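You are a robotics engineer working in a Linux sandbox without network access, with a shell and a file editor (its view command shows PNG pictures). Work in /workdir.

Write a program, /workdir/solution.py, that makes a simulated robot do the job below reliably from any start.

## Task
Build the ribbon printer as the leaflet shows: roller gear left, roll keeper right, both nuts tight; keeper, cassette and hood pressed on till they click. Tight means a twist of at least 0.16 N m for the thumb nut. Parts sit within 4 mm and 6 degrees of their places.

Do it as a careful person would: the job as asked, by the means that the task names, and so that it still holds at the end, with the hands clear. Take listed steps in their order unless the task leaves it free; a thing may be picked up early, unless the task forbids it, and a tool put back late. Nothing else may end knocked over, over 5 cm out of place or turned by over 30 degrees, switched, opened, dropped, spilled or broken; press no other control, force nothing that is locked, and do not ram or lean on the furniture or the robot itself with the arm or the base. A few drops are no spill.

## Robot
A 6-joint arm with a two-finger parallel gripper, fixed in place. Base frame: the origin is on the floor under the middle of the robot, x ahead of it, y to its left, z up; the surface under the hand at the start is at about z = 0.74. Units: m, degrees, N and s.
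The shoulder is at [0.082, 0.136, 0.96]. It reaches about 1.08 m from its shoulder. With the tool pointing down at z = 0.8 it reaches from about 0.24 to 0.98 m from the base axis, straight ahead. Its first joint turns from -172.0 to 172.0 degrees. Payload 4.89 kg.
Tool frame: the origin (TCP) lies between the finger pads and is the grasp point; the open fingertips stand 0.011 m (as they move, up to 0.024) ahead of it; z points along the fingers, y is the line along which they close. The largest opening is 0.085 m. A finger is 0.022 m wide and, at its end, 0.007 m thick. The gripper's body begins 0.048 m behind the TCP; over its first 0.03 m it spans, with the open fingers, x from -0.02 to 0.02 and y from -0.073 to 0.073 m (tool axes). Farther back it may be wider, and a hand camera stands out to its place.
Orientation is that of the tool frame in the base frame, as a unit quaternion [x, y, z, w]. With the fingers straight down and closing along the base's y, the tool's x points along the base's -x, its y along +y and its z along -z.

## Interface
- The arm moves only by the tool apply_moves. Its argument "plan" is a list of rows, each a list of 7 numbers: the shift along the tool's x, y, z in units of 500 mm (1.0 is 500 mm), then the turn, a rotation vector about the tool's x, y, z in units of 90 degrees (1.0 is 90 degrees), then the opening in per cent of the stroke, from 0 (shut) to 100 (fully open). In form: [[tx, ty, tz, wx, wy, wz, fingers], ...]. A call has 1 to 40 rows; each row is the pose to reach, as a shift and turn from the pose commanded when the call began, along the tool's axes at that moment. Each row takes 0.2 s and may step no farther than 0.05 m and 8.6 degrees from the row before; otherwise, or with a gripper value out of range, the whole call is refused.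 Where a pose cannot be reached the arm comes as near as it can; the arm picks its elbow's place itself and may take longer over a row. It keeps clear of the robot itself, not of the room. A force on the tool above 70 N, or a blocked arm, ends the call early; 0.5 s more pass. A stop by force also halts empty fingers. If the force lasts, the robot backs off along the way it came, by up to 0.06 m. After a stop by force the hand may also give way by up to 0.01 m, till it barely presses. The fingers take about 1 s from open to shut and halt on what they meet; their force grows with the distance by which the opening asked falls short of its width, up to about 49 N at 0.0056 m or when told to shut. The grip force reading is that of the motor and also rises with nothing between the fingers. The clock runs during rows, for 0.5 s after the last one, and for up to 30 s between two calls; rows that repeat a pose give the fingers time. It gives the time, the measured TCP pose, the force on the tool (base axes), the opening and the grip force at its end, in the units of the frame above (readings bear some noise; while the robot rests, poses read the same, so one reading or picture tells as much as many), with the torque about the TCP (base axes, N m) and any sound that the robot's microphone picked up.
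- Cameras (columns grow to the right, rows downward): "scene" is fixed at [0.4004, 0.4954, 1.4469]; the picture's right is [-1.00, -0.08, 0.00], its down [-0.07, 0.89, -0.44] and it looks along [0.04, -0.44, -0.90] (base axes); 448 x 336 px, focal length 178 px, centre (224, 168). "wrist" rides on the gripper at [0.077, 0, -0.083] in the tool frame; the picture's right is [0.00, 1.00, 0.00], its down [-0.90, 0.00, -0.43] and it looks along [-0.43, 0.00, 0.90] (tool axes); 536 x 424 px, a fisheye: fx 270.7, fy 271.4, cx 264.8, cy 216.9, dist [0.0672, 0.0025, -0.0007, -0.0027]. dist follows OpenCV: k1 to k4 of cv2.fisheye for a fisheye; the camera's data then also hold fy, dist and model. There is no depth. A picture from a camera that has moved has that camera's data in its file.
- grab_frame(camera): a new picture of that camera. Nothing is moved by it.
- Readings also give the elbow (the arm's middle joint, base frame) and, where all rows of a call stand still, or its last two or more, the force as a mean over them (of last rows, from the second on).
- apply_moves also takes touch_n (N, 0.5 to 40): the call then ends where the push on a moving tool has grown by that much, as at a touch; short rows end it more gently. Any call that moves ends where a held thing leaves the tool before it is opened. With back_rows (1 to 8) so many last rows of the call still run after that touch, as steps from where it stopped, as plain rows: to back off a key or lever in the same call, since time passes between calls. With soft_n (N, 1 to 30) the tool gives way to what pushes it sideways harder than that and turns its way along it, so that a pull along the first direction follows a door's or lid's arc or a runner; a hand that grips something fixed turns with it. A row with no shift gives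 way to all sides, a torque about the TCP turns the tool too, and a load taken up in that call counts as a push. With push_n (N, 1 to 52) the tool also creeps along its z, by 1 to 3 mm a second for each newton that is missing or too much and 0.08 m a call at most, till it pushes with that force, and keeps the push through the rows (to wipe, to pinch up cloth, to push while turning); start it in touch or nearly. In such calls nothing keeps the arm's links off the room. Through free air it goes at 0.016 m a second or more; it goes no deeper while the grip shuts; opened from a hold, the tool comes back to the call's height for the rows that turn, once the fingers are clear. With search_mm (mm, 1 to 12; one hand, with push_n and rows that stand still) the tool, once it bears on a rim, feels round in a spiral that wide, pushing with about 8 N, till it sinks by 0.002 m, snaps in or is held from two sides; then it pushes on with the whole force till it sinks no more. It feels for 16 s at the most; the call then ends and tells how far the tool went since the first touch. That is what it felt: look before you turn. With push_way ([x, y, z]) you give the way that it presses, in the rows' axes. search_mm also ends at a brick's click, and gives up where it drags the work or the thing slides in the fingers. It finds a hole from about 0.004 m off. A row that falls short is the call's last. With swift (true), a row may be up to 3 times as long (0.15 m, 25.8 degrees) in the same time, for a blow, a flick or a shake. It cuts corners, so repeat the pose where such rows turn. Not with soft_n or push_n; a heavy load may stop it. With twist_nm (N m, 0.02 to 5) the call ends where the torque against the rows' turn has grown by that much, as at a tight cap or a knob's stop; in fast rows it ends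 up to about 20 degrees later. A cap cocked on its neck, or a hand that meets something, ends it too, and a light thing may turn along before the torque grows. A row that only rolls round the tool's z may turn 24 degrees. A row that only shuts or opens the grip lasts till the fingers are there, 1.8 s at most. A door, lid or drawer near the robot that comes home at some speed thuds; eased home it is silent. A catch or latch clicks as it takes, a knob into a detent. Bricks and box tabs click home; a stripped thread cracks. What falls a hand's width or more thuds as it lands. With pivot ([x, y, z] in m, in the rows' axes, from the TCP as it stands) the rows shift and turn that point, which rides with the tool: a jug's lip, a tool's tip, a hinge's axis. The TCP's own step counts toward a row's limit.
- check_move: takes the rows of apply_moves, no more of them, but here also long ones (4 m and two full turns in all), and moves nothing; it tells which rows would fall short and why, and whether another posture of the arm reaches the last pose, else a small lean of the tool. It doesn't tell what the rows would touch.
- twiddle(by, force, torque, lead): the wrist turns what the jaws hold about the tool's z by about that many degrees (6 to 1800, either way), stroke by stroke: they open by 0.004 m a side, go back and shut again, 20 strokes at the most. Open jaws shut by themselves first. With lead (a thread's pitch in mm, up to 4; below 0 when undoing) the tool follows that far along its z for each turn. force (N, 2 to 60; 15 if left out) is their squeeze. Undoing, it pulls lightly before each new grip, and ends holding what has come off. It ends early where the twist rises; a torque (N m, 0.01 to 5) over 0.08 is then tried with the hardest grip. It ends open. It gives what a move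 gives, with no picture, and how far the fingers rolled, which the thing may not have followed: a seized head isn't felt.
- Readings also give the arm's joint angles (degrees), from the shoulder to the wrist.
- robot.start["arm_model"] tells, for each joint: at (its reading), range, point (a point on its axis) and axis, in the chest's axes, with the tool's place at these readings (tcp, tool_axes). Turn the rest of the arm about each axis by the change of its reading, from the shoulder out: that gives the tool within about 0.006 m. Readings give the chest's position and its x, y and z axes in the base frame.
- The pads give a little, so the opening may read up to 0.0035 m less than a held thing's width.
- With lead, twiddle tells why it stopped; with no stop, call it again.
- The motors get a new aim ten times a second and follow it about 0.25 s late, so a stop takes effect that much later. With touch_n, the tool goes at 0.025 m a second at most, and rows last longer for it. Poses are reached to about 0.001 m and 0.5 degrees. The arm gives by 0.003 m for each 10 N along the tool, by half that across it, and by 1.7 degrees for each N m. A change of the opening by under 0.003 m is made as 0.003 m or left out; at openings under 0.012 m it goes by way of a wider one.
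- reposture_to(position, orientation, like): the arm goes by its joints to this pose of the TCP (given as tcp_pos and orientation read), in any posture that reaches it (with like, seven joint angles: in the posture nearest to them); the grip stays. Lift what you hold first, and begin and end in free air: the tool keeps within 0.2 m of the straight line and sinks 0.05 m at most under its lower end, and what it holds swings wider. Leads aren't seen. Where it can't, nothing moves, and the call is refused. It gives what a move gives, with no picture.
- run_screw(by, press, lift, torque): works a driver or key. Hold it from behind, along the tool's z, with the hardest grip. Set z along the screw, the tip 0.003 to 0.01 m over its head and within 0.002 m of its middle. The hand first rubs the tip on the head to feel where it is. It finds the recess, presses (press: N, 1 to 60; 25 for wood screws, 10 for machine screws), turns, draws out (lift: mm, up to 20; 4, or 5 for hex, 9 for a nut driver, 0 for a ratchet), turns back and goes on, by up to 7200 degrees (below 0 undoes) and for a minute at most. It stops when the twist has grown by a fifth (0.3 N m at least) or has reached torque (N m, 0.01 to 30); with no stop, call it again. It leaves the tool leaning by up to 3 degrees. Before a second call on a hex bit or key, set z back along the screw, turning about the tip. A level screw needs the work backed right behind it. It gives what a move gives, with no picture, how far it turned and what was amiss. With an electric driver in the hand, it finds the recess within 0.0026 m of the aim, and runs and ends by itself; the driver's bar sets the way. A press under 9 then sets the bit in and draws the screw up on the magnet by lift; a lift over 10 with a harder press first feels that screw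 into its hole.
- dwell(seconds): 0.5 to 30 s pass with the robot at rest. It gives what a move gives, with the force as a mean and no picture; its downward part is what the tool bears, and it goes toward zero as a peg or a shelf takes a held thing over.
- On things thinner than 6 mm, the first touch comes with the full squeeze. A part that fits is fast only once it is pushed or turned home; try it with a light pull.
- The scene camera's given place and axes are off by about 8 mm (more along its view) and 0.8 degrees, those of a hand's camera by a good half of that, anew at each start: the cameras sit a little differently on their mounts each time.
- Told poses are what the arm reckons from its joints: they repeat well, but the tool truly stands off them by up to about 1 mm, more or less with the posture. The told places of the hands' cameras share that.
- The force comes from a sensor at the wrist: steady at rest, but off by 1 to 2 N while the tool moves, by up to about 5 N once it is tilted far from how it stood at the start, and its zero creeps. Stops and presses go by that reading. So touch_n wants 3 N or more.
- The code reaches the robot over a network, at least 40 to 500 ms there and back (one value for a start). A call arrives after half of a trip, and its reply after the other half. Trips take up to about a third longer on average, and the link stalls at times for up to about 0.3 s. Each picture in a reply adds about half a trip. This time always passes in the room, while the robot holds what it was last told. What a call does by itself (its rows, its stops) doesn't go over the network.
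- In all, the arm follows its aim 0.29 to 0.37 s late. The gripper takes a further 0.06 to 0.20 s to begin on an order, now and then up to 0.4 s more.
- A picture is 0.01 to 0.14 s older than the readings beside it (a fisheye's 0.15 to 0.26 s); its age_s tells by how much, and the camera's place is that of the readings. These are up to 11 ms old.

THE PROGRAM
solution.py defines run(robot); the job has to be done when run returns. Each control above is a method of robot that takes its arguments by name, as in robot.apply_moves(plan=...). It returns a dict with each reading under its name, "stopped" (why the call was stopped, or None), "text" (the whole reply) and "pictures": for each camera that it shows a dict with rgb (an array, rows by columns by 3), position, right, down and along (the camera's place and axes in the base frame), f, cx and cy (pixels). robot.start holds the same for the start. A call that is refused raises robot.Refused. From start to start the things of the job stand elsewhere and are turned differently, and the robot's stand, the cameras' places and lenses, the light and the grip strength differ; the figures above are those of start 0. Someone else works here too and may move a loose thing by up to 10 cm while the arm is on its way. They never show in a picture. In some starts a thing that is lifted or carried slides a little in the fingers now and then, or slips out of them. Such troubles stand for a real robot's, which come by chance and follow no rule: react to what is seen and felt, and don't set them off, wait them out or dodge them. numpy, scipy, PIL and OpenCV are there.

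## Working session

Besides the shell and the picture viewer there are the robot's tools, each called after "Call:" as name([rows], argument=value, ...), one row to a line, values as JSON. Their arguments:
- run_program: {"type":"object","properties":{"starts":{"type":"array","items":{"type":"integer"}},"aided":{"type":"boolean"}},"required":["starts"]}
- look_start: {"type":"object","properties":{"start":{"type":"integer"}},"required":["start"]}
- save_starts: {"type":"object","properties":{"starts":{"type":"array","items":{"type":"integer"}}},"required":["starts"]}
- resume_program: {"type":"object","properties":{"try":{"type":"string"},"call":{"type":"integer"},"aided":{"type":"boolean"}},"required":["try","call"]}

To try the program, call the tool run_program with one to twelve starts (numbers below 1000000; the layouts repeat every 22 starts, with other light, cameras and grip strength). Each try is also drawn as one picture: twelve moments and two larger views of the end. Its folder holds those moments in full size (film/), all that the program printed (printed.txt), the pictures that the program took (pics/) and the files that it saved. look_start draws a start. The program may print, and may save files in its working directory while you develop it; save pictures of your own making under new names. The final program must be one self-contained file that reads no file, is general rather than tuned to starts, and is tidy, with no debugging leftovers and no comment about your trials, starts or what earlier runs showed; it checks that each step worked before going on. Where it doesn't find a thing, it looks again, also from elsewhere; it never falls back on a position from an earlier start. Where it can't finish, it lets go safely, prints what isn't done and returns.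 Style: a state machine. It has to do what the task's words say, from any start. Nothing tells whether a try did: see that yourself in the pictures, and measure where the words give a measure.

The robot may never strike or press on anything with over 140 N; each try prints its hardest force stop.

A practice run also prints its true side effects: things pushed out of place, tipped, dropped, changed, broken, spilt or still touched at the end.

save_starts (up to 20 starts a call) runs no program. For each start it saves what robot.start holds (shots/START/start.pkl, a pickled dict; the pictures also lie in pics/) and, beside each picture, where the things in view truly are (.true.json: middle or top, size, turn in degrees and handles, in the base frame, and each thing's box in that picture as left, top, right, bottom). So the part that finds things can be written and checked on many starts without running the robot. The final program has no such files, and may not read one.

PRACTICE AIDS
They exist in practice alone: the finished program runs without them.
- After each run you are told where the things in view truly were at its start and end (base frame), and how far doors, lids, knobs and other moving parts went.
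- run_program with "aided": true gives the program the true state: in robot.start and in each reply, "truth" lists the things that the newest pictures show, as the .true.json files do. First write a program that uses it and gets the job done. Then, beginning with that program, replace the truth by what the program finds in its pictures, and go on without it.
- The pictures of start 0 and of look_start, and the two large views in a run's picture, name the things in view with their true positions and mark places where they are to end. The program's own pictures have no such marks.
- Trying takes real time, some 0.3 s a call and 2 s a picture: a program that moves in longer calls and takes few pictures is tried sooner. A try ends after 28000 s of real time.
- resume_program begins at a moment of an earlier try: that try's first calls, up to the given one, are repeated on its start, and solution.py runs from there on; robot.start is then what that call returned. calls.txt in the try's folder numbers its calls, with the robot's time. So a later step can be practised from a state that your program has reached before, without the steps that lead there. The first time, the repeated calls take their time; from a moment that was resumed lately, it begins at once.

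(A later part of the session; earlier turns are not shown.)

```bash
cd /workdir; python tools/sm.py 016
```

```text
== 016_start2
   spindle {sweep 4 head=0.45} table 0.7402 seat [72.1 -0.2 -74.7] ins=-1.3
   roller rea[18]:roller=0.58/3.1mm tak[19]:roller=0.49/2.4mm G[21]1.1mm/1.0 ins=0.1
   head cost14.3/lean38/38/via {!! 24 the fingers didn't close squarely on the head} <recover> cost14.3/lean38/38/via rea[25]:head=0.08/2.3mm cost10.3/lean38/38/via rea[26]:head=0.44/0.2mm tak[27]:head=0.13/2.5mm G[28]1.3mm/7.4 <set_down> G[29]1.4mm/3.9 G[33]5.3mm/1.4 STOP:stopped in row 4: it sank and bears again, or is held from two sides   SPIRAL ins=-0.0
   nut 1 STOP:stopped in row 4: it sank and bears again, or is held from two sides   SPIRAL ins=4.2 tw1050 tw900 tw201*
   nut 2 STOP:stopped in row 24: the held thing left the tool ['thud'] [thud] {!! 46 the arm was stopped on its way (stopped in row 24: the held thing left the tool; the commanded pose is now the measured one)} <recover> {search nut 2 46} pla[49]:nut 2=0.00/0.0mm pla[49]:nut 2=0.00/0.0mm {found 49} tak[51]:nut 2=0.33/0.3mm G[52]12.1mm/21.4 <put_aside> {!! 53 there is no place to put the nut 2 down} <recover> <put_aside> {!! 55 there is no place to put the nut 2 down} <recover> <put_aside> {!! 56 there is no place to put the nut 2 down} <recover> <put_aside> {!! 58 there is no place to put the nut 2 down} <recover> <put_aside> {!! 60 there is no place to put the nut 2 down} <recover> <put_aside> {!! 61 there is no place to put the nut 2 down} <recover> <put_aside> {!! 63 there is no place to put the nut 2 down} <recover> <put_aside> {!! 65 there is no place to put the nut 2 down} <give_up> <put_aside> {!! 65 there is no place to put the nut 2 down} touch-put_aside
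   END 639.6 left ['nut 2', 'cassette', 'roll', 'keeper', 'reel', 'hood']
== 016_start18
   spindle {sweep 4 cassette=0.45 block=0.49} table 0.7402 seat [75.5 -2.0 -86.2]
   roller cost6.8/lean0/15 tak[13]:roller=0.39/0.6mm ins=-0.3
   head ins=-0.3
   nut 1 ins=4.9 tw1050 tw900 tw201*
   nut 2 ins=4.3 tw1060 tw900 tw207*
   cassette cost2.2/lean12/12/via <set_down> G[45]0.8mm/2.2 G[46]0.7mm/2.2 ins=0.7 [snap] pre=-2.3
   roll ins=-0.3
   keeper {!! 54 the fingers didn't close squarely on the keeper} <recover> rea[55]:keeper=0.00/0.0mm ins=1.0 [snap] pre=-1.7
   reel cost7.6/lean45/45 G[64]1.4mm/0.0 ins=-1.4
   hood rea[68]:hood=0.76/3.8mm ali[71]:body=0.74/2.5mm ins=1.5 [snap] pre=-2.9 ver[73]:hood=0.38/1.0mm
   END 871.6 left []
```

```bash
cd /workdir; ls; wc -l dev/*.py; cat tools/build.sh; cat dev/states.txt; ls runs | tail -20
```

```text
dev
out
pics
runs
shots
solution.py
start0
tools
    87 dev/a_head.py
    76 dev/b_kin.py
   144 dev/c_solid.py
    65 dev/d_parts.py
   280 dev/e_view.py
    16 dev/ex1.py
    13 dev/ex2.py
    33 dev/ex3.py
    11 dev/ex4.py
    18 dev/ex5.py
   134 dev/f_find.py
   116 dev/g_arm.py
   158 dev/h_scene.py
   157 dev/i_plan.py
    31 dev/j_jobs.py
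   212 dev/k_watch.py
   342 dev/l_build.py
    38 dev/lib0.py
    52 dev/x_arm.py
   102 dev/z_debug.py
  2085 total
#!/bin/bash
# build.sh final | build.sh [ONLY list as python]
cd /workdir
cat dev/[a-l]_*.py > solution.py
if [ "$1" != final ]; then
  echo "ONLY = ${1:-None}" >> solution.py
  echo "STATES = '$(cat dev/states.txt)'.split()" >> solution.py
  cat dev/z_debug.py >> solution.py
  [ -n "$2" ] && cat "$2" >> solution.py
fi
python -m pyflakes solution.py 2>/dev/null | head; python -c "import ast;ast.parse(open('solution.py').read())"
survey calibrate feel_table take_stock plan reach take carry set_down put_aside align insert tighten press press_on release verify recover give_up finish
010_start15
010_start18
010_start2
010_start3
010_start5
010_start7
010_start8
010_start9
011_start9
012_start9
013_start9
014_start9
015_start1
015_start10
015_start11
015_start17
015_start4
015_start6
016_start18
016_start2
```

```bash
cd /workdir; cat dev/a_head.py dev/b_kin.py dev/c_solid.py dev/d_parts.py
```

```text
import collections
import functools
import itertools
import math

import cv2
import numpy as np
from scipy import ndimage, optimize
from scipy.spatial.transform import Rotation

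MM = 1e-3
UP = np.array([0.0, 0.0, 1.0])


# ---------------------------------------------------------------- geometry

def vec(*values):
    return np.array(values, float)


def unit(v):
    v = np.asarray(v, float)
    return v / (np.linalg.norm(v) + 1e-12)


def heading(degrees):
    return vec(math.cos(math.radians(degrees)), math.sin(math.radians(degrees)), 0)


def bearing(v):
    return math.degrees(math.atan2(v[1], v[0]))


def wrap(degrees, period=360.0):
    return (degrees + period / 2) % period - period / 2


def angle_between(a, b):
    return math.degrees(math.acos(np.clip(unit(a) @ unit(b), -1, 1)))


def rotation(rotvec):
    return cv2.Rodrigues(np.asarray(rotvec, float))[0]


def turn(axis, degrees):
    return rotation(unit(axis) * math.radians(degrees))


def rotvec_of(R):
    return Rotation.from_matrix(R).as_rotvec()


def pose(R=None, p=(0, 0, 0)):
    T = np.eye(4)
    if R is not None:
        T[:3, :3] = R
    T[:3, 3] = p
    return T


def inverse(T):
    return pose(T[:3, :3].T, -T[:3, :3].T @ T[:3, 3])


def apply(T, points):
    return np.asarray(points, float) @ T[:3, :3].T + T[:3, 3]


def shifted(T, offset):
    return pose(T[:3, :3], T[:3, 3] + offset)


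def flat_pose(p, yaw):
    return pose(turn(UP, yaw), p)


def tool_axes(along, closing):
    """Tool orientation from the way the fingers point and the line on which they close."""
    z = unit(along)
    y = unit(closing - z * (z @ closing))
    return np.column_stack([np.cross(y, z), y, z])


def tool_down(camera_side):
    """Fingers straight down, with the hand camera standing out toward this bearing."""
    return tool_axes(-UP, heading(camera_side - 90))


# ---------------------------------------------------------------- the arm

class Kinematics:
    """Closed-form model of the arm (three parallel joints and an offset wrist), in its start posture."""

    def __init__(self, start):
        model = start["arm_model"]
        chest = pose(np.array(start["chest axes"]).T, start["chest position"])
        self.used = [i for i, a in enumerate(model["axis"]) if np.linalg.norm(a) > 0.5]
        self.q0 = np.array(model["at"])[self.used]
        self.range = np.array(model["range"])[self.used]
        self.points = apply(chest, model["point"])[self.used]
        self.axes = np.array([unit(chest[:3, :3] @ model["axis"][i]) for i in self.used])
        self.tool0 = chest @ pose(Rotation.from_matrix(np.array(model["tool_axes"]).T).as_matrix(), model["tcp"])
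        self.base = self.points[0]
        side = self.axes[1]
        out = np.cross(side, UP)
        plane = np.array([[(p - self.base) @ out, p[2]] for p in self.points])
        self.shoulder = plane[1]
        self.upper = np.linalg.norm(plane[2] - plane[1])
        self.fore = np.linalg.norm(plane[3] - plane[2])
        self.hand = (self.tool0[:3, 3] - self.points[4]) @ self.tool0[:3, 2]
        wrist = self.tool0[:3, 3] - self.hand * self.tool0[:3, 2]
        self.offset = (wrist - self.base) @ side
        self.link = (wrist - self.points[3]) @ unit(np.cross(self.tool0[:3, 2], side))
        self.zero = self._angles(self.tool0)
        self.sense = np.sign([self.axes[0] @ UP, 1, self.axes[2] @ side, self.axes[3] @ side,
                              self.axes[4] @ np.cross(side, self.tool0[:3, 2]), self.axes[5] @ self.tool0[:3, 2]])

    def _angles(self, T):
        z = T[:3, 2]
        wrist = T[:3, 3] - self.hand * z
        arm = wrist - self.base
        radius = math.hypot(arm[0], arm[1])
        if radius < abs(self.offset) + 0.08:
            return None
        pan = bearing(arm) - math.degrees(math.asin(self.offset / radius))
        out, side = heading(pan), heading(pan + 90)
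        link = unit(np.cross(z, side))
        joint = wrist - self.link * link
        d = vec((joint - self.base) @ out, joint[2]) - self.shoulder
        bend = (d @ d - self.upper ** 2 - self.fore ** 2) / (2 * self.upper * self.fore)
        if abs(bend) >= 1:
            return None
        elbow = math.acos(bend)
        lift = math.atan2(d[0], d[1]) - math.atan2(self.fore * math.sin(elbow), self.upper + self.fore * bend)
        pitch = math.atan2(link @ out, link[2]) - lift - elbow
        roll = math.atan2(np.cross(link, T[:3, 0]) @ z, link @ T[:3, 0])
        return vec(pan, *np.degrees([lift, elbow, pitch]), angle_between(side, z), math.degrees(roll))

    def joints(self, T):
        """Joint angles that give this tool pose, or None."""
        angles = self._angles(T)
        if angles is None:
            return None
        middle = self.range.mean(axis=1)
        return middle + wrap(self.q0 + self.sense * (angles - self.zero) - middle)

    def margin(self, T):
        """Degrees left to the nearest joint limit or singular posture (below 0: out of reach)."""
        q = self.joints(T)
        if q is None:
            return -90.0
        limits = min((q - self.range[:, 0]).min(), (self.range[:, 1] - q).min())
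        return min(limits, abs(wrap(q[4], 180)) - 15, q[2] - 8)

    def links(self, q):
        """The tool pose and a point on each joint's axis at these joint angles."""
        T, points = np.eye(4), []
        for axis, point, change in zip(self.axes, self.points, q - self.q0):
            points.append(apply(T, point))
            R = turn(axis, change)
            T = T @ pose(R, point - R @ point)
        return T @ self.tool0, np.array(points)


# ---------------------------------------------------------------- shapes

class Solid:
    """A part made of boxes and of rods along its z axis. Sizes are given in millimetres."""

    def __init__(self, *pieces):
        self.pieces = list(pieces)
        self.paints = np.array([p[0] for p in pieces] + ["none"])
        self.round = np.array([p[1] for p in pieces])
        self.middle = np.array([p[2] for p in pieces]) * MM
        self.half = np.array([p[3] for p in pieces]) * MM
        self.low = (self.middle - self.half).min(axis=0)
        self.high = (self.middle + self.half).max(axis=0)
        self.centre = (self.low + self.high) / 2
        self.corners = np.array(list(itertools.product(*zip(self.low, self.high))))
        self.radius = np.linalg.norm(self.high - self.centre)

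    def distance(self, points):
        """Signed distance of points (in the part's frame) from the part."""
        d = np.abs(points[:, None, :] - self.middle)
        gap = d - self.half
        gap[:, self.round, 0] = np.hypot(d[:, self.round, 0], d[:, self.round, 1]) - self.half[self.round, 0]
        gap[:, self.round, 1] = -1.0
        return (np.linalg.norm(np.maximum(gap, 0), axis=2) + np.minimum(gap.max(axis=2), 0)).min(axis=1)

    def cast(self, eye, rays):
        """For each ray from the eye: how far it runs, the piece it meets (-1 for none) and the face."""
        o = (eye - self.middle)[None]
        d = np.where(np.abs(rays) < 1e-9, 1e-9, rays)[:, None, :]
        a, b = (-self.half - o) / d, (self.half - o) / d
        near, far = np.minimum(a, b), np.maximum(a, b)
        if self.round.any():
            o2, d2 = o[:, self.round, :2], d[:, :, :2]
            qa, qb = (d2 ** 2).sum(2), (o2 * d2).sum(2)
            root = qb ** 2 - qa * ((o2 ** 2).sum(2) - self.half[self.round, 0] ** 2)
            width = np.where(root > 0, np.sqrt(np.abs(root)), -1.0)
            near[:, self.round, :2] = ((-qb - width) / qa)[..., None]
            far[:, self.round, :2] = ((-qb + width) / qa)[..., None]
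        enter = near.max(axis=2)
        enter[(enter > far.min(axis=2)) | (enter < 0)] = np.inf
        piece, rows = enter.argmin(axis=1), np.arange(len(rays))
        length = enter[rows, piece]
        return length, np.where(np.isfinite(length), piece, -1), near[rows, piece].argmax(axis=1)

    def outline(self, eye, step):
        """Points, with their tangents, on all the edges that could show from the eye."""
        points, tangents = [], []

        def line(a, b):
            length = np.linalg.norm(b - a)
            n = int(length / step)
            if n >= 2:
                points.append(a + (b - a) * ((np.arange(n - 1) + 1.0) / n)[:, None])
                tangents.append(np.tile((b - a) / length, (n - 1, 1)))

        for is_round, middle, half in zip(self.round, self.middle, self.half):
            e = eye - middle
            ends = [np.sign(e[2])] if half[2] < 0.2 * MM else [-1, 1]
            if is_round:
                n = max(10, int(2 * math.pi * half[0] / step))
                angle = (np.arange(n) + 0.5) * 2 * math.pi / n
                out = np.column_stack([np.cos(angle), np.sin(angle), np.zeros(n)])
                for end in ends:
                    shown = (out @ e > half[0]) | (end * e[2] > half[2])
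                    points.append(middle + out[shown] * half[0] + UP * end * half[2])
                    tangents.append(np.cross(UP, out[shown]))
                if math.hypot(e[0], e[1]) > half[0]:
                    spread = math.degrees(math.acos(half[0] / math.hypot(e[0], e[1])))
                    for side in (-spread, spread):
                        foot = middle + heading(bearing(e) + side) * half[0]
                        line(foot - UP * half[2], foot + UP * half[2])
                continue
            for i, j, k in ((0, 1, 2), (1, 0, 2), (2, 0, 1)):
                for sj, sk in itertools.product((-1, 1), ends if k == 2 else (-1, 1)):
                    if sj * e[j] > half[j] or sk * e[k] > half[k]:
                        a = np.zeros(3)
                        a[i], a[j], a[k] = -1, sj, sk
                        b = a.copy()
                        b[i] = 1
                        line(middle + a * half, middle + b * half)
        return np.vstack(points), np.vstack(tangents)

    def edges(self, eye, step):
        """The edges that do show: points, tangents and the paint on their left and right."""
        points, tangents = self.outline(eye, step)
        sight = points - eye
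        across = np.cross(sight, tangents)
        size = np.linalg.norm(across, axis=1, keepdims=True)
        across *= 0.15 * MM / (size + 1e-12)
        (l1, p1, f1), (l2, p2, f2) = self.cast(eye, sight + across), self.cast(eye, sight - across)
        depth = np.linalg.norm(sight, axis=1)
        l1, l2 = np.minimum(l1, 9.0), np.minimum(l2, 9.0)
        seen = ((np.maximum(l1, l2) - 1) * depth > -2 * MM) & ((np.minimum(l1, l2) - 1) * depth > -8 * MM)
        differs = (self.paints[p1] != self.paints[p2]) | (f1 != f2) | (np.abs(l1 - l2) * depth > 3 * MM)
        painted = (self.paints[p1] != "none") | (self.paints[p2] != "none")
        keep = seen & differs & painted & (size[:, 0] > 0.25 * depth)
        return points[keep], tangents[keep], self.paints[p1[keep]], self.paints[p2[keep]]

    def probes(self, eye, count=28):
        """Points spread over the part as seen from the eye and over a fringe round it, with their paints."""
        ahead = unit(self.centre - eye)
        longest = np.eye(3)[np.argsort(self.high - self.low)[::-1]]
        across = next(unit(np.cross(ahead, axis)) for axis in longest if abs(axis @ ahead) < 0.8)
        axes = np.array([across, np.cross(ahead, across)])
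        sight = self.corners - eye
        flat = sight @ axes.T / np.maximum(sight @ ahead, 0.02)[:, None]
        middle, half = (flat.max(axis=0) + flat.min(axis=0)) / 2, np.ptp(flat, axis=0) / 2
        step = 2 * math.sqrt(half.prod()) / count
        grid = np.stack(np.meshgrid(*[np.arange(-h - 3 * step, h + 3 * step, step) for h in half]), axis=-1)
        rays = ahead + (middle + grid.reshape(-1, 2)) @ axes
        length, piece, _ = self.cast(eye, rays)
        gap, nearest = ndimage.distance_transform_edt((piece < 0).reshape(grid.shape[:2]), return_indices=True)
        length = length.reshape(gap.shape)[tuple(nearest)].ravel()
        keep = (gap.ravel() < 3.1) & np.isfinite(length)
        return eye + rays[keep] * length[keep, None], self.paints[piece[keep]]

    def skin(self, step):
        """Points spread over the faces of all pieces."""
        points = []
        for is_round, middle, half in zip(self.round, self.middle, self.half):
            spans = [np.linspace(-1, 1, 2 + int(2 * h / step)) for h in half]
            grid = np.array(list(itertools.product(*spans)))
            grid = grid[np.abs(grid).max(axis=1) > 0.999]
            if is_round:
                reach = np.abs(grid[:, :2]).max(axis=1) / np.maximum(np.hypot(grid[:, 0], grid[:, 1]), 1e-9)
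                grid[:, :2] *= reach[:, None]
            points.append(middle + grid * half)
        points = np.vstack(points)
        return points[self.distance(points) > -1 * MM]


def box(paint, x, y, z):
    spans = np.sort([x, y, z], axis=1)
    return paint, False, spans.mean(axis=1), (spans[:, 1] - spans[:, 0]) / 2


def rod(paint, radius, z, x=0.0, y=0.0):
    return paint, True, vec(x, y, (z[0] + z[1]) / 2), vec(radius, radius, abs(z[1] - z[0]) / 2)


def spot(paint, radius, z, x=0.0, y=0.0, proud=0.05):
    return rod(paint, radius, (z - abs(proud), z + abs(proud)), x, y)


# ---------------------------------------------------------------- the kit

def body_pieces():
    pieces = [box("shell", (-60, 60), (-105, 105), (2, 8)),
              box("shell", (-60, 60), (99, 105), (2, 45)),
              box("shell", (-60, 60), (-105, -99), (2, 33.7))]
    for s in (-1, 1):
        x = (42 * s, 54 * s)
        pieces += [box("shell", (54 * s, 60 * s), (-105, 105), (2, 45)),
                   box("dark", x, (-98.7, -72.5), (8, 45)), box("dark", x, (-72.5, -65.2), (8, 28.2)),
                   box("dark", x, (-65.2, -56), (8, 45)),
                   box("dark", x, (32.3, 42.5), (8, 57.8)), box("dark", x, (42.5, 53.9), (8, 39)),
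                   box("dark", x, (53.9, 64.1), (8, 57.8)),
                   rod("steel", 2.8, (45, 67.5), STUD[0] * s, STUD[1]),
                   rod("dark", 2.8, (8, 50), 53.55 * s, 2.65), rod("dark", 2.8, (8, 50), 53.55 * s, 98.75),
                   box("dark", (28.6 * s, 33 * s), (-45.8, -5.8), (8, 15)),
                   box("dark", (-33, 33), (-25.8 + 16.8 * s, -25.8 + 20 * s), (8, 15))]
    return pieces


STUD = (46.9, -88.0)
SHAPES = {
    "body": Solid(*body_pieces()),
    "roller": Solid(rod("red", 8.9, (-30, 33.5)), rod("white", 10, (-39.3, -33.2)), rod("steel", 3, (-52, 52))),
    "rest": Solid(box("wood", (-54, 54), (-20, 20), (0, 4)),
                  box("wood", (-53, -44), (-12, 12), (4, 22)), box("wood", (44, 53), (-12, 12), (4, 22))),
    "head": Solid(box("steel", (-56, 56), (-17.85, 17.85), (0, 11)), box("green", (-30, 30), (6, 16), (10.95, 11.05)),
                  spot("hole", 3.2, 11, -47, -7.8), spot("hole", 3.2, 11, 47, -7.8)),
    "nut": Solid(rod("brass", 11.5, (4, 15)), rod("brass", 7, (0, 4)), spot("hole", 2.8, 15)),
    "cassette": Solid(box("blue", (-27.5, 27.5), (-15.75, 15.75), (0, 32)),
                      *[spot("hub", 8, 32, x) for x in (-14, 14)],
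                      *[spot("white", 2.9, 32, x, proud=0.1) for x in (-14, 14)]),
    "block": Solid(box("wood", (-45, 45), (-45, 45), (0, 28)), spot("hole", 5.75, 28)),
    "spindle": Solid(rod("dark", 4.9, (0, 24)), rod("dark", 29, (24, 27)), rod("dark", 12, (27, 75)),
                     rod("dark", 4.9, (75, 104))),
    "roll": Solid(rod("paper", 27, (0, 49.6)), spot("hole", 12.7, 49.6)),
    "keeper": Solid(rod("teal", 29, (0, 3)), rod("teal", 11, (3, 14)), spot("hole", 5.25, 14)),
    "reel": Solid(rod("dark", 4.9, (0, 104)), rod("dark", 29, (24, 27)), rod("paper", 27, (27, 76.6)),
                  rod("teal", 29, (77, 80)), rod("teal", 11, (80, 91))),
    "hood": Solid(box("none", (-60, 60), (-54.5, 54.5), (0, 34.8)), box("glass", (-59.4, 59.4), (-53.9, 53.9), (34.8, 35)),
                  box("dark", (-22, 22), (-6.9, 6.9), (35, 49))),
    "leaflet": Solid(box("white", (-210, 210), (0, 328), (-0.1, 0))),
}


def fingertip(opening):
    """How far the fingertips stand ahead of the TCP at this opening."""
    return float(np.interp(opening / MM, (0, 12, 25, 40, 60, 85), (24.1, 24.4, 24.2, 22.7, 18.9, 11.2))) * MM


@functools.lru_cache(maxsize=None)
def hand_shape(opening_mm):
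    """The gripper with its camera, in the tool frame."""
    h, t = opening_mm / 2, fingertip(opening_mm * MM) / MM
    pieces = [box("hand", (-20, 20), (-30, 30), (-100, -48)), rod("hand", 37.5, (-205, -95)),
              box("hand", (-55, -35), (-15, 15), (-122, -80)), box("camera", (68, 100), (-13, 13), (-112, -82))]
    for s in (-1, 1):
        pieces += [box("pad", (-11, 11), (s * h, s * (h + 7.5)), (t - 37.5, t)),
                   box("hand", (-8, 8), (s * (h + 7), s * (h + 13)), (t - 38, t - 8)),
                   box("hand", (-14, 14), (s * h, s * (h + 30)), (t - 55, t - 38)),
                   box("hand", (-20, 20), (s * h, s * min(73, h + 45)), (t - 75, t - 50)),
                   box("hand", (-20, 20), (s * 20, s * 68), (-95, t - 70))]
    return Solid(*pieces)
```

```bash
cd /workdir; cat dev/e_view.py dev/f_find.py
```

```text
# ---------------------------------------------------------------- pictures

# Logarithms of brightness, red/green and blue/green, each against the table's wood: middle and spread.
PAINTS = {
    "wood": ((-0.15, 0.01, -0.01), (0.6, 0.06, 0.08)),
    "shell": ((0.0, -0.185, 0.27), (0.45, 0.07, 0.08)),
    "steel": ((0.15, -0.21, 0.32), (0.55, 0.07, 0.08)),
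    "dark": ((-1.1, -0.23, 0.33), (0.42, 0.1, 0.11)),
    "glass": ((-0.07, -0.16, 0.24), (0.3, 0.07, 0.08)),
    "white": ((0.4, -0.18, 0.24), (0.38, 0.07, 0.08)),
    "paper": ((0.15, -0.18, 0.25), (0.75, 0.07, 0.09)),
    "red": ((-0.57, 0.5, 0.15), (0.6, 0.2, 0.12)),
    "blue": ((-0.55, -0.5, 0.76), (0.7, 0.25, 0.18)),
    "teal": ((-0.45, -1.1, 0.31), (0.7, 0.45, 0.11)),
    "green": ((-0.4, -0.6, 0.03), (0.6, 0.24, 0.14)),
    "brass": ((-0.25, 0.08, -0.8), (0.8, 0.13, 0.36)),
    "hub": ((-0.5, -0.28, 0.42), (0.4, 0.13, 0.17)),
    "hole": ((-1.8, -0.1, -0.1), (0.85, 1.1, 0.9)),
}
PICTURE_SIZE = (424, 536)
CAMERA_SEAT = pose(turn(vec(0, 1, 0), -25.47) @ turn(UP, 90), (0.077, 0, -0.083))


class Lens:
    """The hand camera: its fisheye, and its true seat on the tool against the told one."""

    def __init__(self, picture):
        self.focal = vec(picture["f"], picture["fy"])
        self.centre = vec(picture["cx"], picture["cy"])
        self.bend = np.r_[np.array(picture["dist"])[::-1], 1.0]
        self.fix = np.eye(4)
        self.doubt = 8 * MM
        self.masks = {}

    @staticmethod
    def told(picture):
        axes = np.column_stack([picture["right"], picture["down"], picture["along"]])
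        return pose(Rotation.from_matrix(axes).as_matrix(), picture["position"])

    @property
    def seat(self):
        return CAMERA_SEAT @ self.fix

    def correct(self, fix):
        self.fix, self.doubt, self.masks = fix, 1.5 * MM, {}

    def project(self, points):
        radius = np.hypot(points[..., 0], points[..., 1]) + 1e-12
        angle = np.minimum(np.arctan2(radius, points[..., 2]), 1.3)
        return self.centre + self.focal * points[..., :2] * (angle * np.polyval(self.bend, angle ** 2) / radius)[..., None]

    def rays(self, pixels):
        flat = (pixels - self.centre) / self.focal
        radius = np.linalg.norm(flat, axis=-1, keepdims=True) + 1e-12
        angle = radius
        for _ in range(6):
            angle = radius / np.polyval(self.bend, angle ** 2)
        return np.concatenate([np.sin(angle) * flat / radius, np.cos(angle)], axis=-1)

    def clear_pixels(self, opening):
        """The pixels that show neither the hand nor the rim of the picture."""
        key = 2 * round(opening / MM / 2)
        if key not in self.masks:
            rows, columns = np.mgrid[2:PICTURE_SIZE[0]:4, 2:PICTURE_SIZE[1]:4]
            rays = self.rays(np.column_stack([columns.ravel(), rows.ravel()]))
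            hand = Solid(*[p for p in hand_shape(key).pieces if p[0] != "camera"])
            clear = (hand.cast(self.seat[:3, 3], rays @ self.seat[:3, :3].T)[1] < 0) & (rays[:, 2] > 0.46)
            clear = cv2.resize(clear.reshape(rows.shape).astype(np.uint8), PICTURE_SIZE[::-1],
                               interpolation=cv2.INTER_NEAREST)
            size = 1 + 2 * round(self.doubt / 0.12 * self.focal[0])
            self.masks[key] = cv2.erode(clear, np.ones((size, size), np.uint8), borderValue=0) > 0
        return self.masks[key]


class View:
    """One picture of the hand camera."""

    def __init__(self, lens, picture, opening):
        self.lens, self.opening = lens, opening
        self.told = lens.told(picture)
        self.tool = self.told @ inverse(CAMERA_SEAT)
        self.rgb = cv2.GaussianBlur(np.asarray(picture["rgb"], np.float32), (0, 0), 0.6)
        logs = np.log(cv2.GaussianBlur(self.rgb, (0, 0), 0.6) + 4)
        tones = np.dstack([logs.mean(axis=2), logs[..., 0] - logs[..., 1], logs[..., 2] - logs[..., 1]])
        woody = (np.abs(tones[..., 1] - 0.25) < 0.22) & (np.abs(tones[..., 2] + 0.35) < 0.25) & (tones[..., 0] > 3.4)
        self.tones = tones - (np.median(tones[woody], axis=0) if woody.sum() > 2000 else np.float32([4.7, 0.18, -0.3]))
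        self.maps = {}

    @property
    def camera(self):
        return self.told @ self.lens.fix

    @property
    def eye(self):
        return self.camera[:3, 3]

    def project(self, points):
        return self.lens.project(apply(inverse(self.camera), points))

    def shows(self, pixels):
        index = np.clip(np.rint(pixels), 0, np.array(PICTURE_SIZE[::-1]) - 1).astype(int)
        return self.lens.clear_pixels(self.opening)[index[..., 1], index[..., 0]]

    def likeness(self, paint):
        """From 0 to 1 for each pixel: how much it looks like this paint."""
        if paint not in self.maps:
            middle, spread = np.float32(PAINTS[paint])
            self.maps[paint] = 1 / (1 + (((self.tones - middle) / spread) ** 2).sum(axis=2) ** 2 / 4)
        return self.maps[paint]

    def sample(self, paint, pixels):
        return pick(self.likeness(paint), pixels)


def pick(image, pixels, order=cv2.INTER_LINEAR):
    """The image's values at a table of pixel places."""
    return cv2.remap(image, np.ascontiguousarray(pixels, np.float32), None, order, borderMode=cv2.BORDER_REPLICATE)


def unhidden(view, points, blockers):
    """Which points no other thing hides; the blockers are pairs of shape and pose."""
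    free = np.ones(len(points), bool)
    for shape, T in blockers:
        into = inverse(T)
        eye = apply(into, view.eye)
        sight = apply(into, points) - eye
        depth = np.linalg.norm(sight, axis=1)
        near = np.linalg.norm(np.cross(sight, shape.centre - eye), axis=1) < (shape.radius + 2 * MM) * depth
        if near.any():
            free[near] &= (1 - shape.cast(eye, sight[near])[0]) * depth[near] < 1.5 * MM
    return free


def resemblance(view, shape, T, shifts=np.zeros((1, 3)), blockers=(), on_wood=True):
    """How well the picture shows the part's paints at this pose, and how much of it is in view, for each shift."""
    points, paints = shape.probes(apply(inverse(T), view.eye))
    points = apply(T, points)
    free = unhidden(view, points, blockers)
    pixels = view.project(points[free] + shifts[:, None, :])
    shown = view.shows(pixels)
    names, counts = np.unique(paints[paints != "none"], return_counts=True)
    total, weights = np.zeros(len(shifts)), np.zeros(len(shifts))
    for paint, weight in [*zip(names, counts ** 0.35 / (counts ** 0.35).sum()), ("none", 0.6)]:
        group = paints[free] == paint
        if not group.any():
            continue
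        like = view.sample(names[counts.argmax()] if paint == "none" else paint, pixels[:, group])
        if paint == "none" and names[counts.argmax()] != "wood":
            like = (1 - like + view.sample("wood", pixels[:, group])) / 2 if on_wood else 1 - like
        total += weight * (like * shown[:, group] + 0.5 * ~shown[:, group]).mean(axis=1)
        weights += weight
    return total / np.maximum(weights, 1e-9), shown.sum(axis=1) / len(points)


class EdgeMatch:
    """A part's edges at a guessed pose, each paired with the likeliest edge in the picture."""

    def __init__(self, view, shape, T, reach, blockers=()):
        self.view = view
        eye = apply(inverse(T), view.eye)
        step = np.clip(4 * np.linalg.norm(eye - shape.centre) / view.lens.focal[0], 1 * MM, shape.radius / 8)
        points, tangents, left, right = shape.edges(eye, max(step, shape.radius / 45))
        world, tangents = apply(T, points), tangents @ T[:3, :3].T
        across = np.cross(world - view.eye, tangents)
        across *= 0.01 * MM / (np.linalg.norm(across, axis=1, keepdims=True) + 1e-12)
        pixels = view.project(world)
        along = view.project(world + tangents * 0.01 * MM) - pixels
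        along /= np.linalg.norm(along, axis=1, keepdims=True) + 1e-12
        normals = along[:, ::-1] * (-1, 1)
        normals *= np.sign((normals * (view.project(world + across) - pixels)).sum(axis=1))[:, None]
        keep = view.shows(pixels) & unhidden(view, world + across * 100, blockers) \
            & unhidden(view, world - across * 100, blockers)
        self.share = keep.sum() / max(len(keep), 1)
        self.points, self.normals, self.targets = points[keep], normals[keep], pixels[keep]
        self.telling = (left != right)[keep]
        self.weights = np.zeros(len(self.points))
        if keep.any():
            self._snap(along[keep], left[keep], right[keep], reach)

    def _snap(self, along, left, right, reach):
        offsets = np.arange(-reach - 3, reach + 3.01, 0.5)
        line = self.targets[:, None] + self.normals[:, None] * offsets[:, None]
        colours = sum(pick(self.view.rgb, line + k * along[:, None], cv2.INTER_CUBIC) for k in (-1, 0, 1)) / 3
        change = colours[:, 2:] - colours[:, :-2]
        grey = change.mean(axis=2, keepdims=True)
        strength = np.sqrt(grey[..., 0] ** 2 + 2 * ((change - grey) ** 2).sum(axis=2))[:, 3:-3]
        agree = np.ones(strength.shape)
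        for paint in set(left) | set(right):
            if paint == "none":
                continue
            like = self.view.sample(paint, line)
            for side, other, here, there in ((left, right, like[:, 8:], like[:, :-8]),
                                             (right, left, like[:, :-8], like[:, 8:])):
                mine = side == paint
                agree[mine] *= 0.15 + 0.85 * here[mine]
                lone = mine & (other == "none") & (paint != "wood")
                agree[lone] *= 1 - 0.5 * there[lone]
        offsets = offsets[4:-4]
        peak = (strength[:, 1:-1] > strength[:, :-2]) & (strength[:, 1:-1] >= strength[:, 2:])
        merit = (strength ** 0.8 * agree * np.exp(-0.5 * (offsets / (0.7 * reach)) ** 2))[:, 1:-1] * peak
        i, j = np.arange(len(merit)), merit.argmax(axis=1) + 1
        before, best, after = strength[i, j - 1], strength[i, j], strength[i, j + 1]
        finer = np.clip(0.5 * (before - after) / (before - 2 * best + after - 1e-9), -0.5, 0.5)
        self.targets = self.targets + self.normals * (offsets[j] + 0.5 * finer)[:, None]
        self.weights = np.clip((best - 2) / 8, 0, 1) * np.clip(3 * agree[i, j], 0, 1) * peak.any(axis=1)

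    def misses(self, T, camera=None):
        """Pixels between each edge and its partner, with the part at this pose."""
        into = inverse(self.view.camera if camera is None else camera)
        return ((self.view.lens.project(apply(into @ T, self.points)) - self.targets) * self.normals).sum(axis=1)

    def support(self, T):
        """The share of the part's clear edges that the picture bears out."""
        if not self.telling.any():
            return 0.0
        return float((self.weights * (np.abs(self.misses(T)) < 1.2))[self.telling].mean())


def descend(misses, weights, x, scale, rounds=4):
    """Robust least squares for x, which is counted in units of its expected spread."""
    for _ in range(rounds):
        r = misses(x)
        J = np.column_stack([(misses(x + 1e-3 * e) - r) / 1e-3 for e in np.eye(len(x))])
        w = weights / (1 + (r / scale) ** 2)
        w = w / (1 + w.sum() / 60) / 0.6 ** 2
        x = x - np.linalg.solve(J.T @ (J * w[:, None]) + np.eye(len(x)), J.T @ (w * r) + x)
    return x


def nudged(T, change, axes, pivot):
    """The pose shifted by change[:3] (m) and turned by change[3:] (degrees), in these axes and about the pivot."""
    R = rotation(axes @ np.radians(change[3:]))
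    return pose(R, pivot - R @ pivot + axes @ change[:3]) @ T


def refine(views, shape, T, spread, axes=np.eye(3), pivot=None, reaches=(6, 4, 2.5, 2), blockers=()):
    """The pose that fits the part's edges in these pictures, and the share of edges that bear it out.

    The spread tells how far off the guess may be: millimetres along the axes, then degrees about them."""
    spread = np.array(spread, float) * (MM, MM, MM, 1, 1, 1)
    free = np.eye(6)[:, spread > 0] * spread[:, None]
    pivot = apply(T, shape.centre) if pivot is None else pivot

    def at(x):
        return nudged(T, free @ x, axes, pivot)

    x, matches = np.zeros(free.shape[1]), []
    for reach in reaches:
        matches = [EdgeMatch(view, shape, at(x), reach, blockers) for view in views]
        weights = np.concatenate([m.weights for m in matches])
        if weights.sum() < 4:
            return at(x), 0.0
        x = descend(lambda y: np.concatenate([m.misses(at(y)) for m in matches]), weights, x, reach / 4)
    counts = [m.telling.sum() + 1e-9 for m in matches]
    return at(x), float(np.average([m.support(at(x)) for m in matches], weights=counts))


def calibrate(lens, views, shape, T):
    """Finds the camera's true seat from pictures of one standing part, and gives that part's pose."""
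    fix, pivot = lens.fix, T[:3, 3]

    def at(x):
        slack = 0.25 * MM * x[9:].reshape(-1, 3)
        part = nudged(T, vec(8 * MM * x[6], 8 * MM * x[7], 0, 0, 0, 3 * x[8]), np.eye(3), pivot)
        return fix @ pose(rotation(np.radians(0.6 * x[3:6])), 6 * MM * x[:3]), part, slack

    def misses(x):
        seat, part, slack = at(x)
        return np.concatenate([m.misses(shifted(part, s), m.view.told @ seat) for m, s in zip(matches, slack)])

    x = np.zeros(9 + 3 * len(views))
    own = [refine([view], shape, T, (10, 10, 8, 1, 1, 3), reaches=(14, 9, 6, 4, 2.5))[0] for view in views]
    matches = [EdgeMatch(view, shape, part, 2) for view, part in zip(views, own)]
    weights = np.concatenate([m.weights for m in matches])
    for scale in (30, 3, 1, 0.5):
        x = descend(lambda y: 4 * misses(y), weights, x, 4 * scale, rounds=3)
    lens.correct(at(x)[0])
    return at(x)[1]


# ---------------------------------------------------------------- finding things

def stance(name, tilt=0.0, lift=0.0):
    """The thing's pose over a point of the table, tipped about the x axis and resting on its lowest point."""
    R = turn(vec(1, 0, 0), tilt)
    shape = SHAPES[name]
    foot = (shape.skin(4 * MM) @ R.T)[:, 2].min() if tilt else 0.0
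    return pose(R, UP * (lift * MM - foot) - (R @ shape.centre) * (1, 1, 0))


class Looks:
    """What to look for: the ways a thing may stand, the turns worth trying and the paints that give it away.

    Cues are paints with the size (mm) of their patches; the ring is a paint round a dark hole, with its radius."""

    def __init__(self, stances, turns, cues, height, roam, ring=None):
        self.stances, self.turns, self.cues, self.ring = stances, turns, cues, ring
        self.height, self.roam = height * MM, roam * MM


LOOKS = {
    "body": Looks([stance("body")], range(0, 360, 12), {"shell": 45, "dark": 45}, 20, 45),
    "roller": Looks([stance("roller", 90, 9), stance("roller", 90)], range(0, 360, 10), {"red": 18}, 19, 9),
    "head": Looks([stance("head")], range(0, 360, 10), {"green": 16, "steel": 22}, 11, 14),
    "nut": Looks([stance("nut")], [0], {"brass": 7}, 12, 5),
    "cassette": Looks([stance("cassette")], range(0, 180, 10), {"blue": 18}, 20, 12),
    "block": Looks([stance("block")], (0, 30, 60), {"hole": 3}, 28, 3, ("wood", 15)),
    "spindle": Looks([stance("spindle", tilt) for tilt in (0, 48, 62, 76, 90, 107)], range(0, 360, 12),
                     {"dark": 16, "wood": 40}, 35, 30),
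    "roll": Looks([stance("roll")], [0], {"hole": 9}, 49, 10, ("white", 20)),
    "keeper": Looks([stance("keeper")], [0], {"teal": 16}, 4, 8),
    "reel": Looks([stance("reel", 90)], range(0, 360, 12), {"white": 18, "teal": 30}, 29, 24),
    "hood": Looks([stance("hood")], range(0, 180, 10), {"dark": 11, "glass": 28}, 44, 12),
}


def plan_grid(middle, radius, cell):
    steps = np.arange(-radius, radius + cell / 2, cell)
    return np.dstack([*np.meshgrid(steps, steps, indexing="ij"), np.zeros((len(steps),) * 2)]) + middle


def likely_spots(view, looks, table, near, within, most):
    """Places on the table where the picture shows the thing's telling paints."""
    cell = max(2, min(looks.cues.values()) / 4) * MM
    grid = plan_grid(vec(near[0], near[1], table + looks.height), within, cell)
    pixels = view.project(grid)
    shown = view.shows(pixels) & (np.linalg.norm(grid - view.eye, axis=2) < 2.2 * (view.eye[2] - table))
    merit = np.ones(shown.shape)
    for paint, blur in looks.cues.items():
        merit *= ndimage.gaussian_filter(view.sample(paint, pixels) * shown, blur * MM / cell)
    if looks.ring:
        paint, radius = looks.ring
        maps = np.dstack([view.sample(paint, pixels), pick(view.tones, pixels)[..., 0]])
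        ring = np.array([np.roll(maps, np.rint(heading(a)[:2] * radius * MM / cell).astype(int), (0, 1))
                         for a in range(0, 360, 30)])
        dip = cv2.blur(np.clip(np.sort(ring[..., 1], axis=0)[1] - maps[..., 1], 0, 1), (3, 3))
        merit *= dip * ring[..., 0].mean(axis=0) ** 3
    size = 1 + int(2 * max(8, min(looks.cues.values())) * MM / cell)
    peaks = (merit == ndimage.maximum_filter(merit, size)) & (merit > max(0.005, 0.1 * merit.max()))
    best = np.argsort(-merit[peaks])[:most]
    return grid[peaks][best] * (1, 1, 0) + UP * table


def best_stance(view, name, spot, blockers):
    """The pose round this spot at which the picture looks most like the thing."""
    looks, shape = LOOKS[name], SHAPES[name]

    def tried(base, place, yaw, roam):
        shifts = plan_grid(np.zeros(3), roam, roam / 3).reshape(-1, 3)
        score, share = resemblance(view, shape, flat_pose(place, yaw) @ base, shifts, blockers)
        i = (score * np.minimum(1, 0.6 + share)).argmax()
        return score[i], base, place + shifts[i], yaw

    found = []
    for base in looks.stances:
        upright_rod = shape.round.all() and abs(base[2, 2]) > 0.99
        found += [tried(base, spot, yaw, looks.roam) for yaw in ([0] if upright_rod else looks.turns)]
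    finer = []
    for _, base, place, yaw in sorted(found, key=lambda f: -f[0])[:4]:
        best = max((tried(base, place, yaw + d, looks.roam / 3) for d in (-4, 0, 4)), key=lambda f: f[0])
        finer.append(tried(*best[1:], looks.roam / 9))
    score, base, place, yaw = max(finer, key=lambda f: f[0])
    return score, flat_pose(place, yaw) @ base


def sightings(view, name, table, near, within, blockers, hints=()):
    """Poses near this point at which the picture may show the thing, each with a score from 0 to 1."""
    shape, found = SHAPES[name], []
    spread = (6, 6, 3, 6, 6, 6) if name == "spindle" else (6, 6, 0, 0, 0, 6)
    for spot in [*hints, *likely_spots(view, LOOKS[name], table, near, within, 6)]:
        score, T = best_stance(view, name, spot, blockers)
        if score < 0.45:
            continue
        # Wood on wood shows its turn by its edges alone.
        guesses = [flat_pose(T[:3, 3], yaw) for yaw in range(0, 90, 7)] if name == "block" else [T]
        T, support = max((refine([view], shape, T, spread, blockers=blockers) for T in guesses), key=lambda f: f[1])
        score, share = resemblance(view, shape, T, blockers=blockers)
        if share[0] > 0.4:
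            found.append((score[0] * support, T))
    return found


def find_leaflet(views, near, blockers):
    """The leaflet's pose, from the line near this point of the table where printed paper meets wood; or None."""
    cell, best = 0.005, (0.02, None)
    grid = plan_grid(near, 0.7, cell)
    maps, count = np.zeros(grid.shape, np.float32), np.zeros(grid.shape[:2] + (1,), np.float32)
    for view in views:
        pixels = view.project(grid)
        shown = view.shows(pixels)
        shown[shown] = unhidden(view, grid[shown], blockers)
        brightness = view.tones[..., 0]
        ink = np.float32(cv2.blur(brightness, (9, 9)) - brightness > 0.06)
        layers = [view.sample("white", pixels), view.sample("wood", pixels), pick(ink, pixels)]
        maps += np.dstack(layers) * shown[..., None]
        count += shown[..., None]
    maps /= np.maximum(count, 1)
    for yaw in range(0, 360, 3):
        turned = (grid - near) @ turn(UP, yaw).T
        paper, wood, ink = np.moveaxis(pick(maps, turned[..., 1::-1] / cell + (len(grid) - 1) / 2), 2, 0)
        merit = np.roll(cv2.blur(paper, (11, 85)), -6, axis=1) * np.roll(cv2.blur(wood, (3, 85)), 2, axis=1)
        merit *= np.minimum(1, 10 * np.roll(cv2.blur(ink, (31, 61)), -20, axis=1))
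        merit *= (turned @ heading(yaw + 90) > 0) / (1 + (np.linalg.norm(turned, axis=2) / 0.35) ** 4)
        if merit.max() > best[0]:
            foot = turned.reshape(-1, 3)[merit.argmax()] + near
            best = merit.max(), flat_pose(foot, yaw) @ pose(turn(vec(1, 0, 0), 54))
    if best[1] is None:
        return None
    axes = turn(UP, bearing(best[1][:3, 0]))
    guesses = [shifted(best[1], axes[:, 0] * along) for along in np.arange(-0.105, 0.11, 0.015)]
    fits = [refine(views, SHAPES["leaflet"], T, (10, 8, 0, 0, 0, 2), axes, T[:3, 3], (8, 5, 3), blockers) for T in guesses]
    return max(fits, key=lambda fit: fit[1])[0]
```

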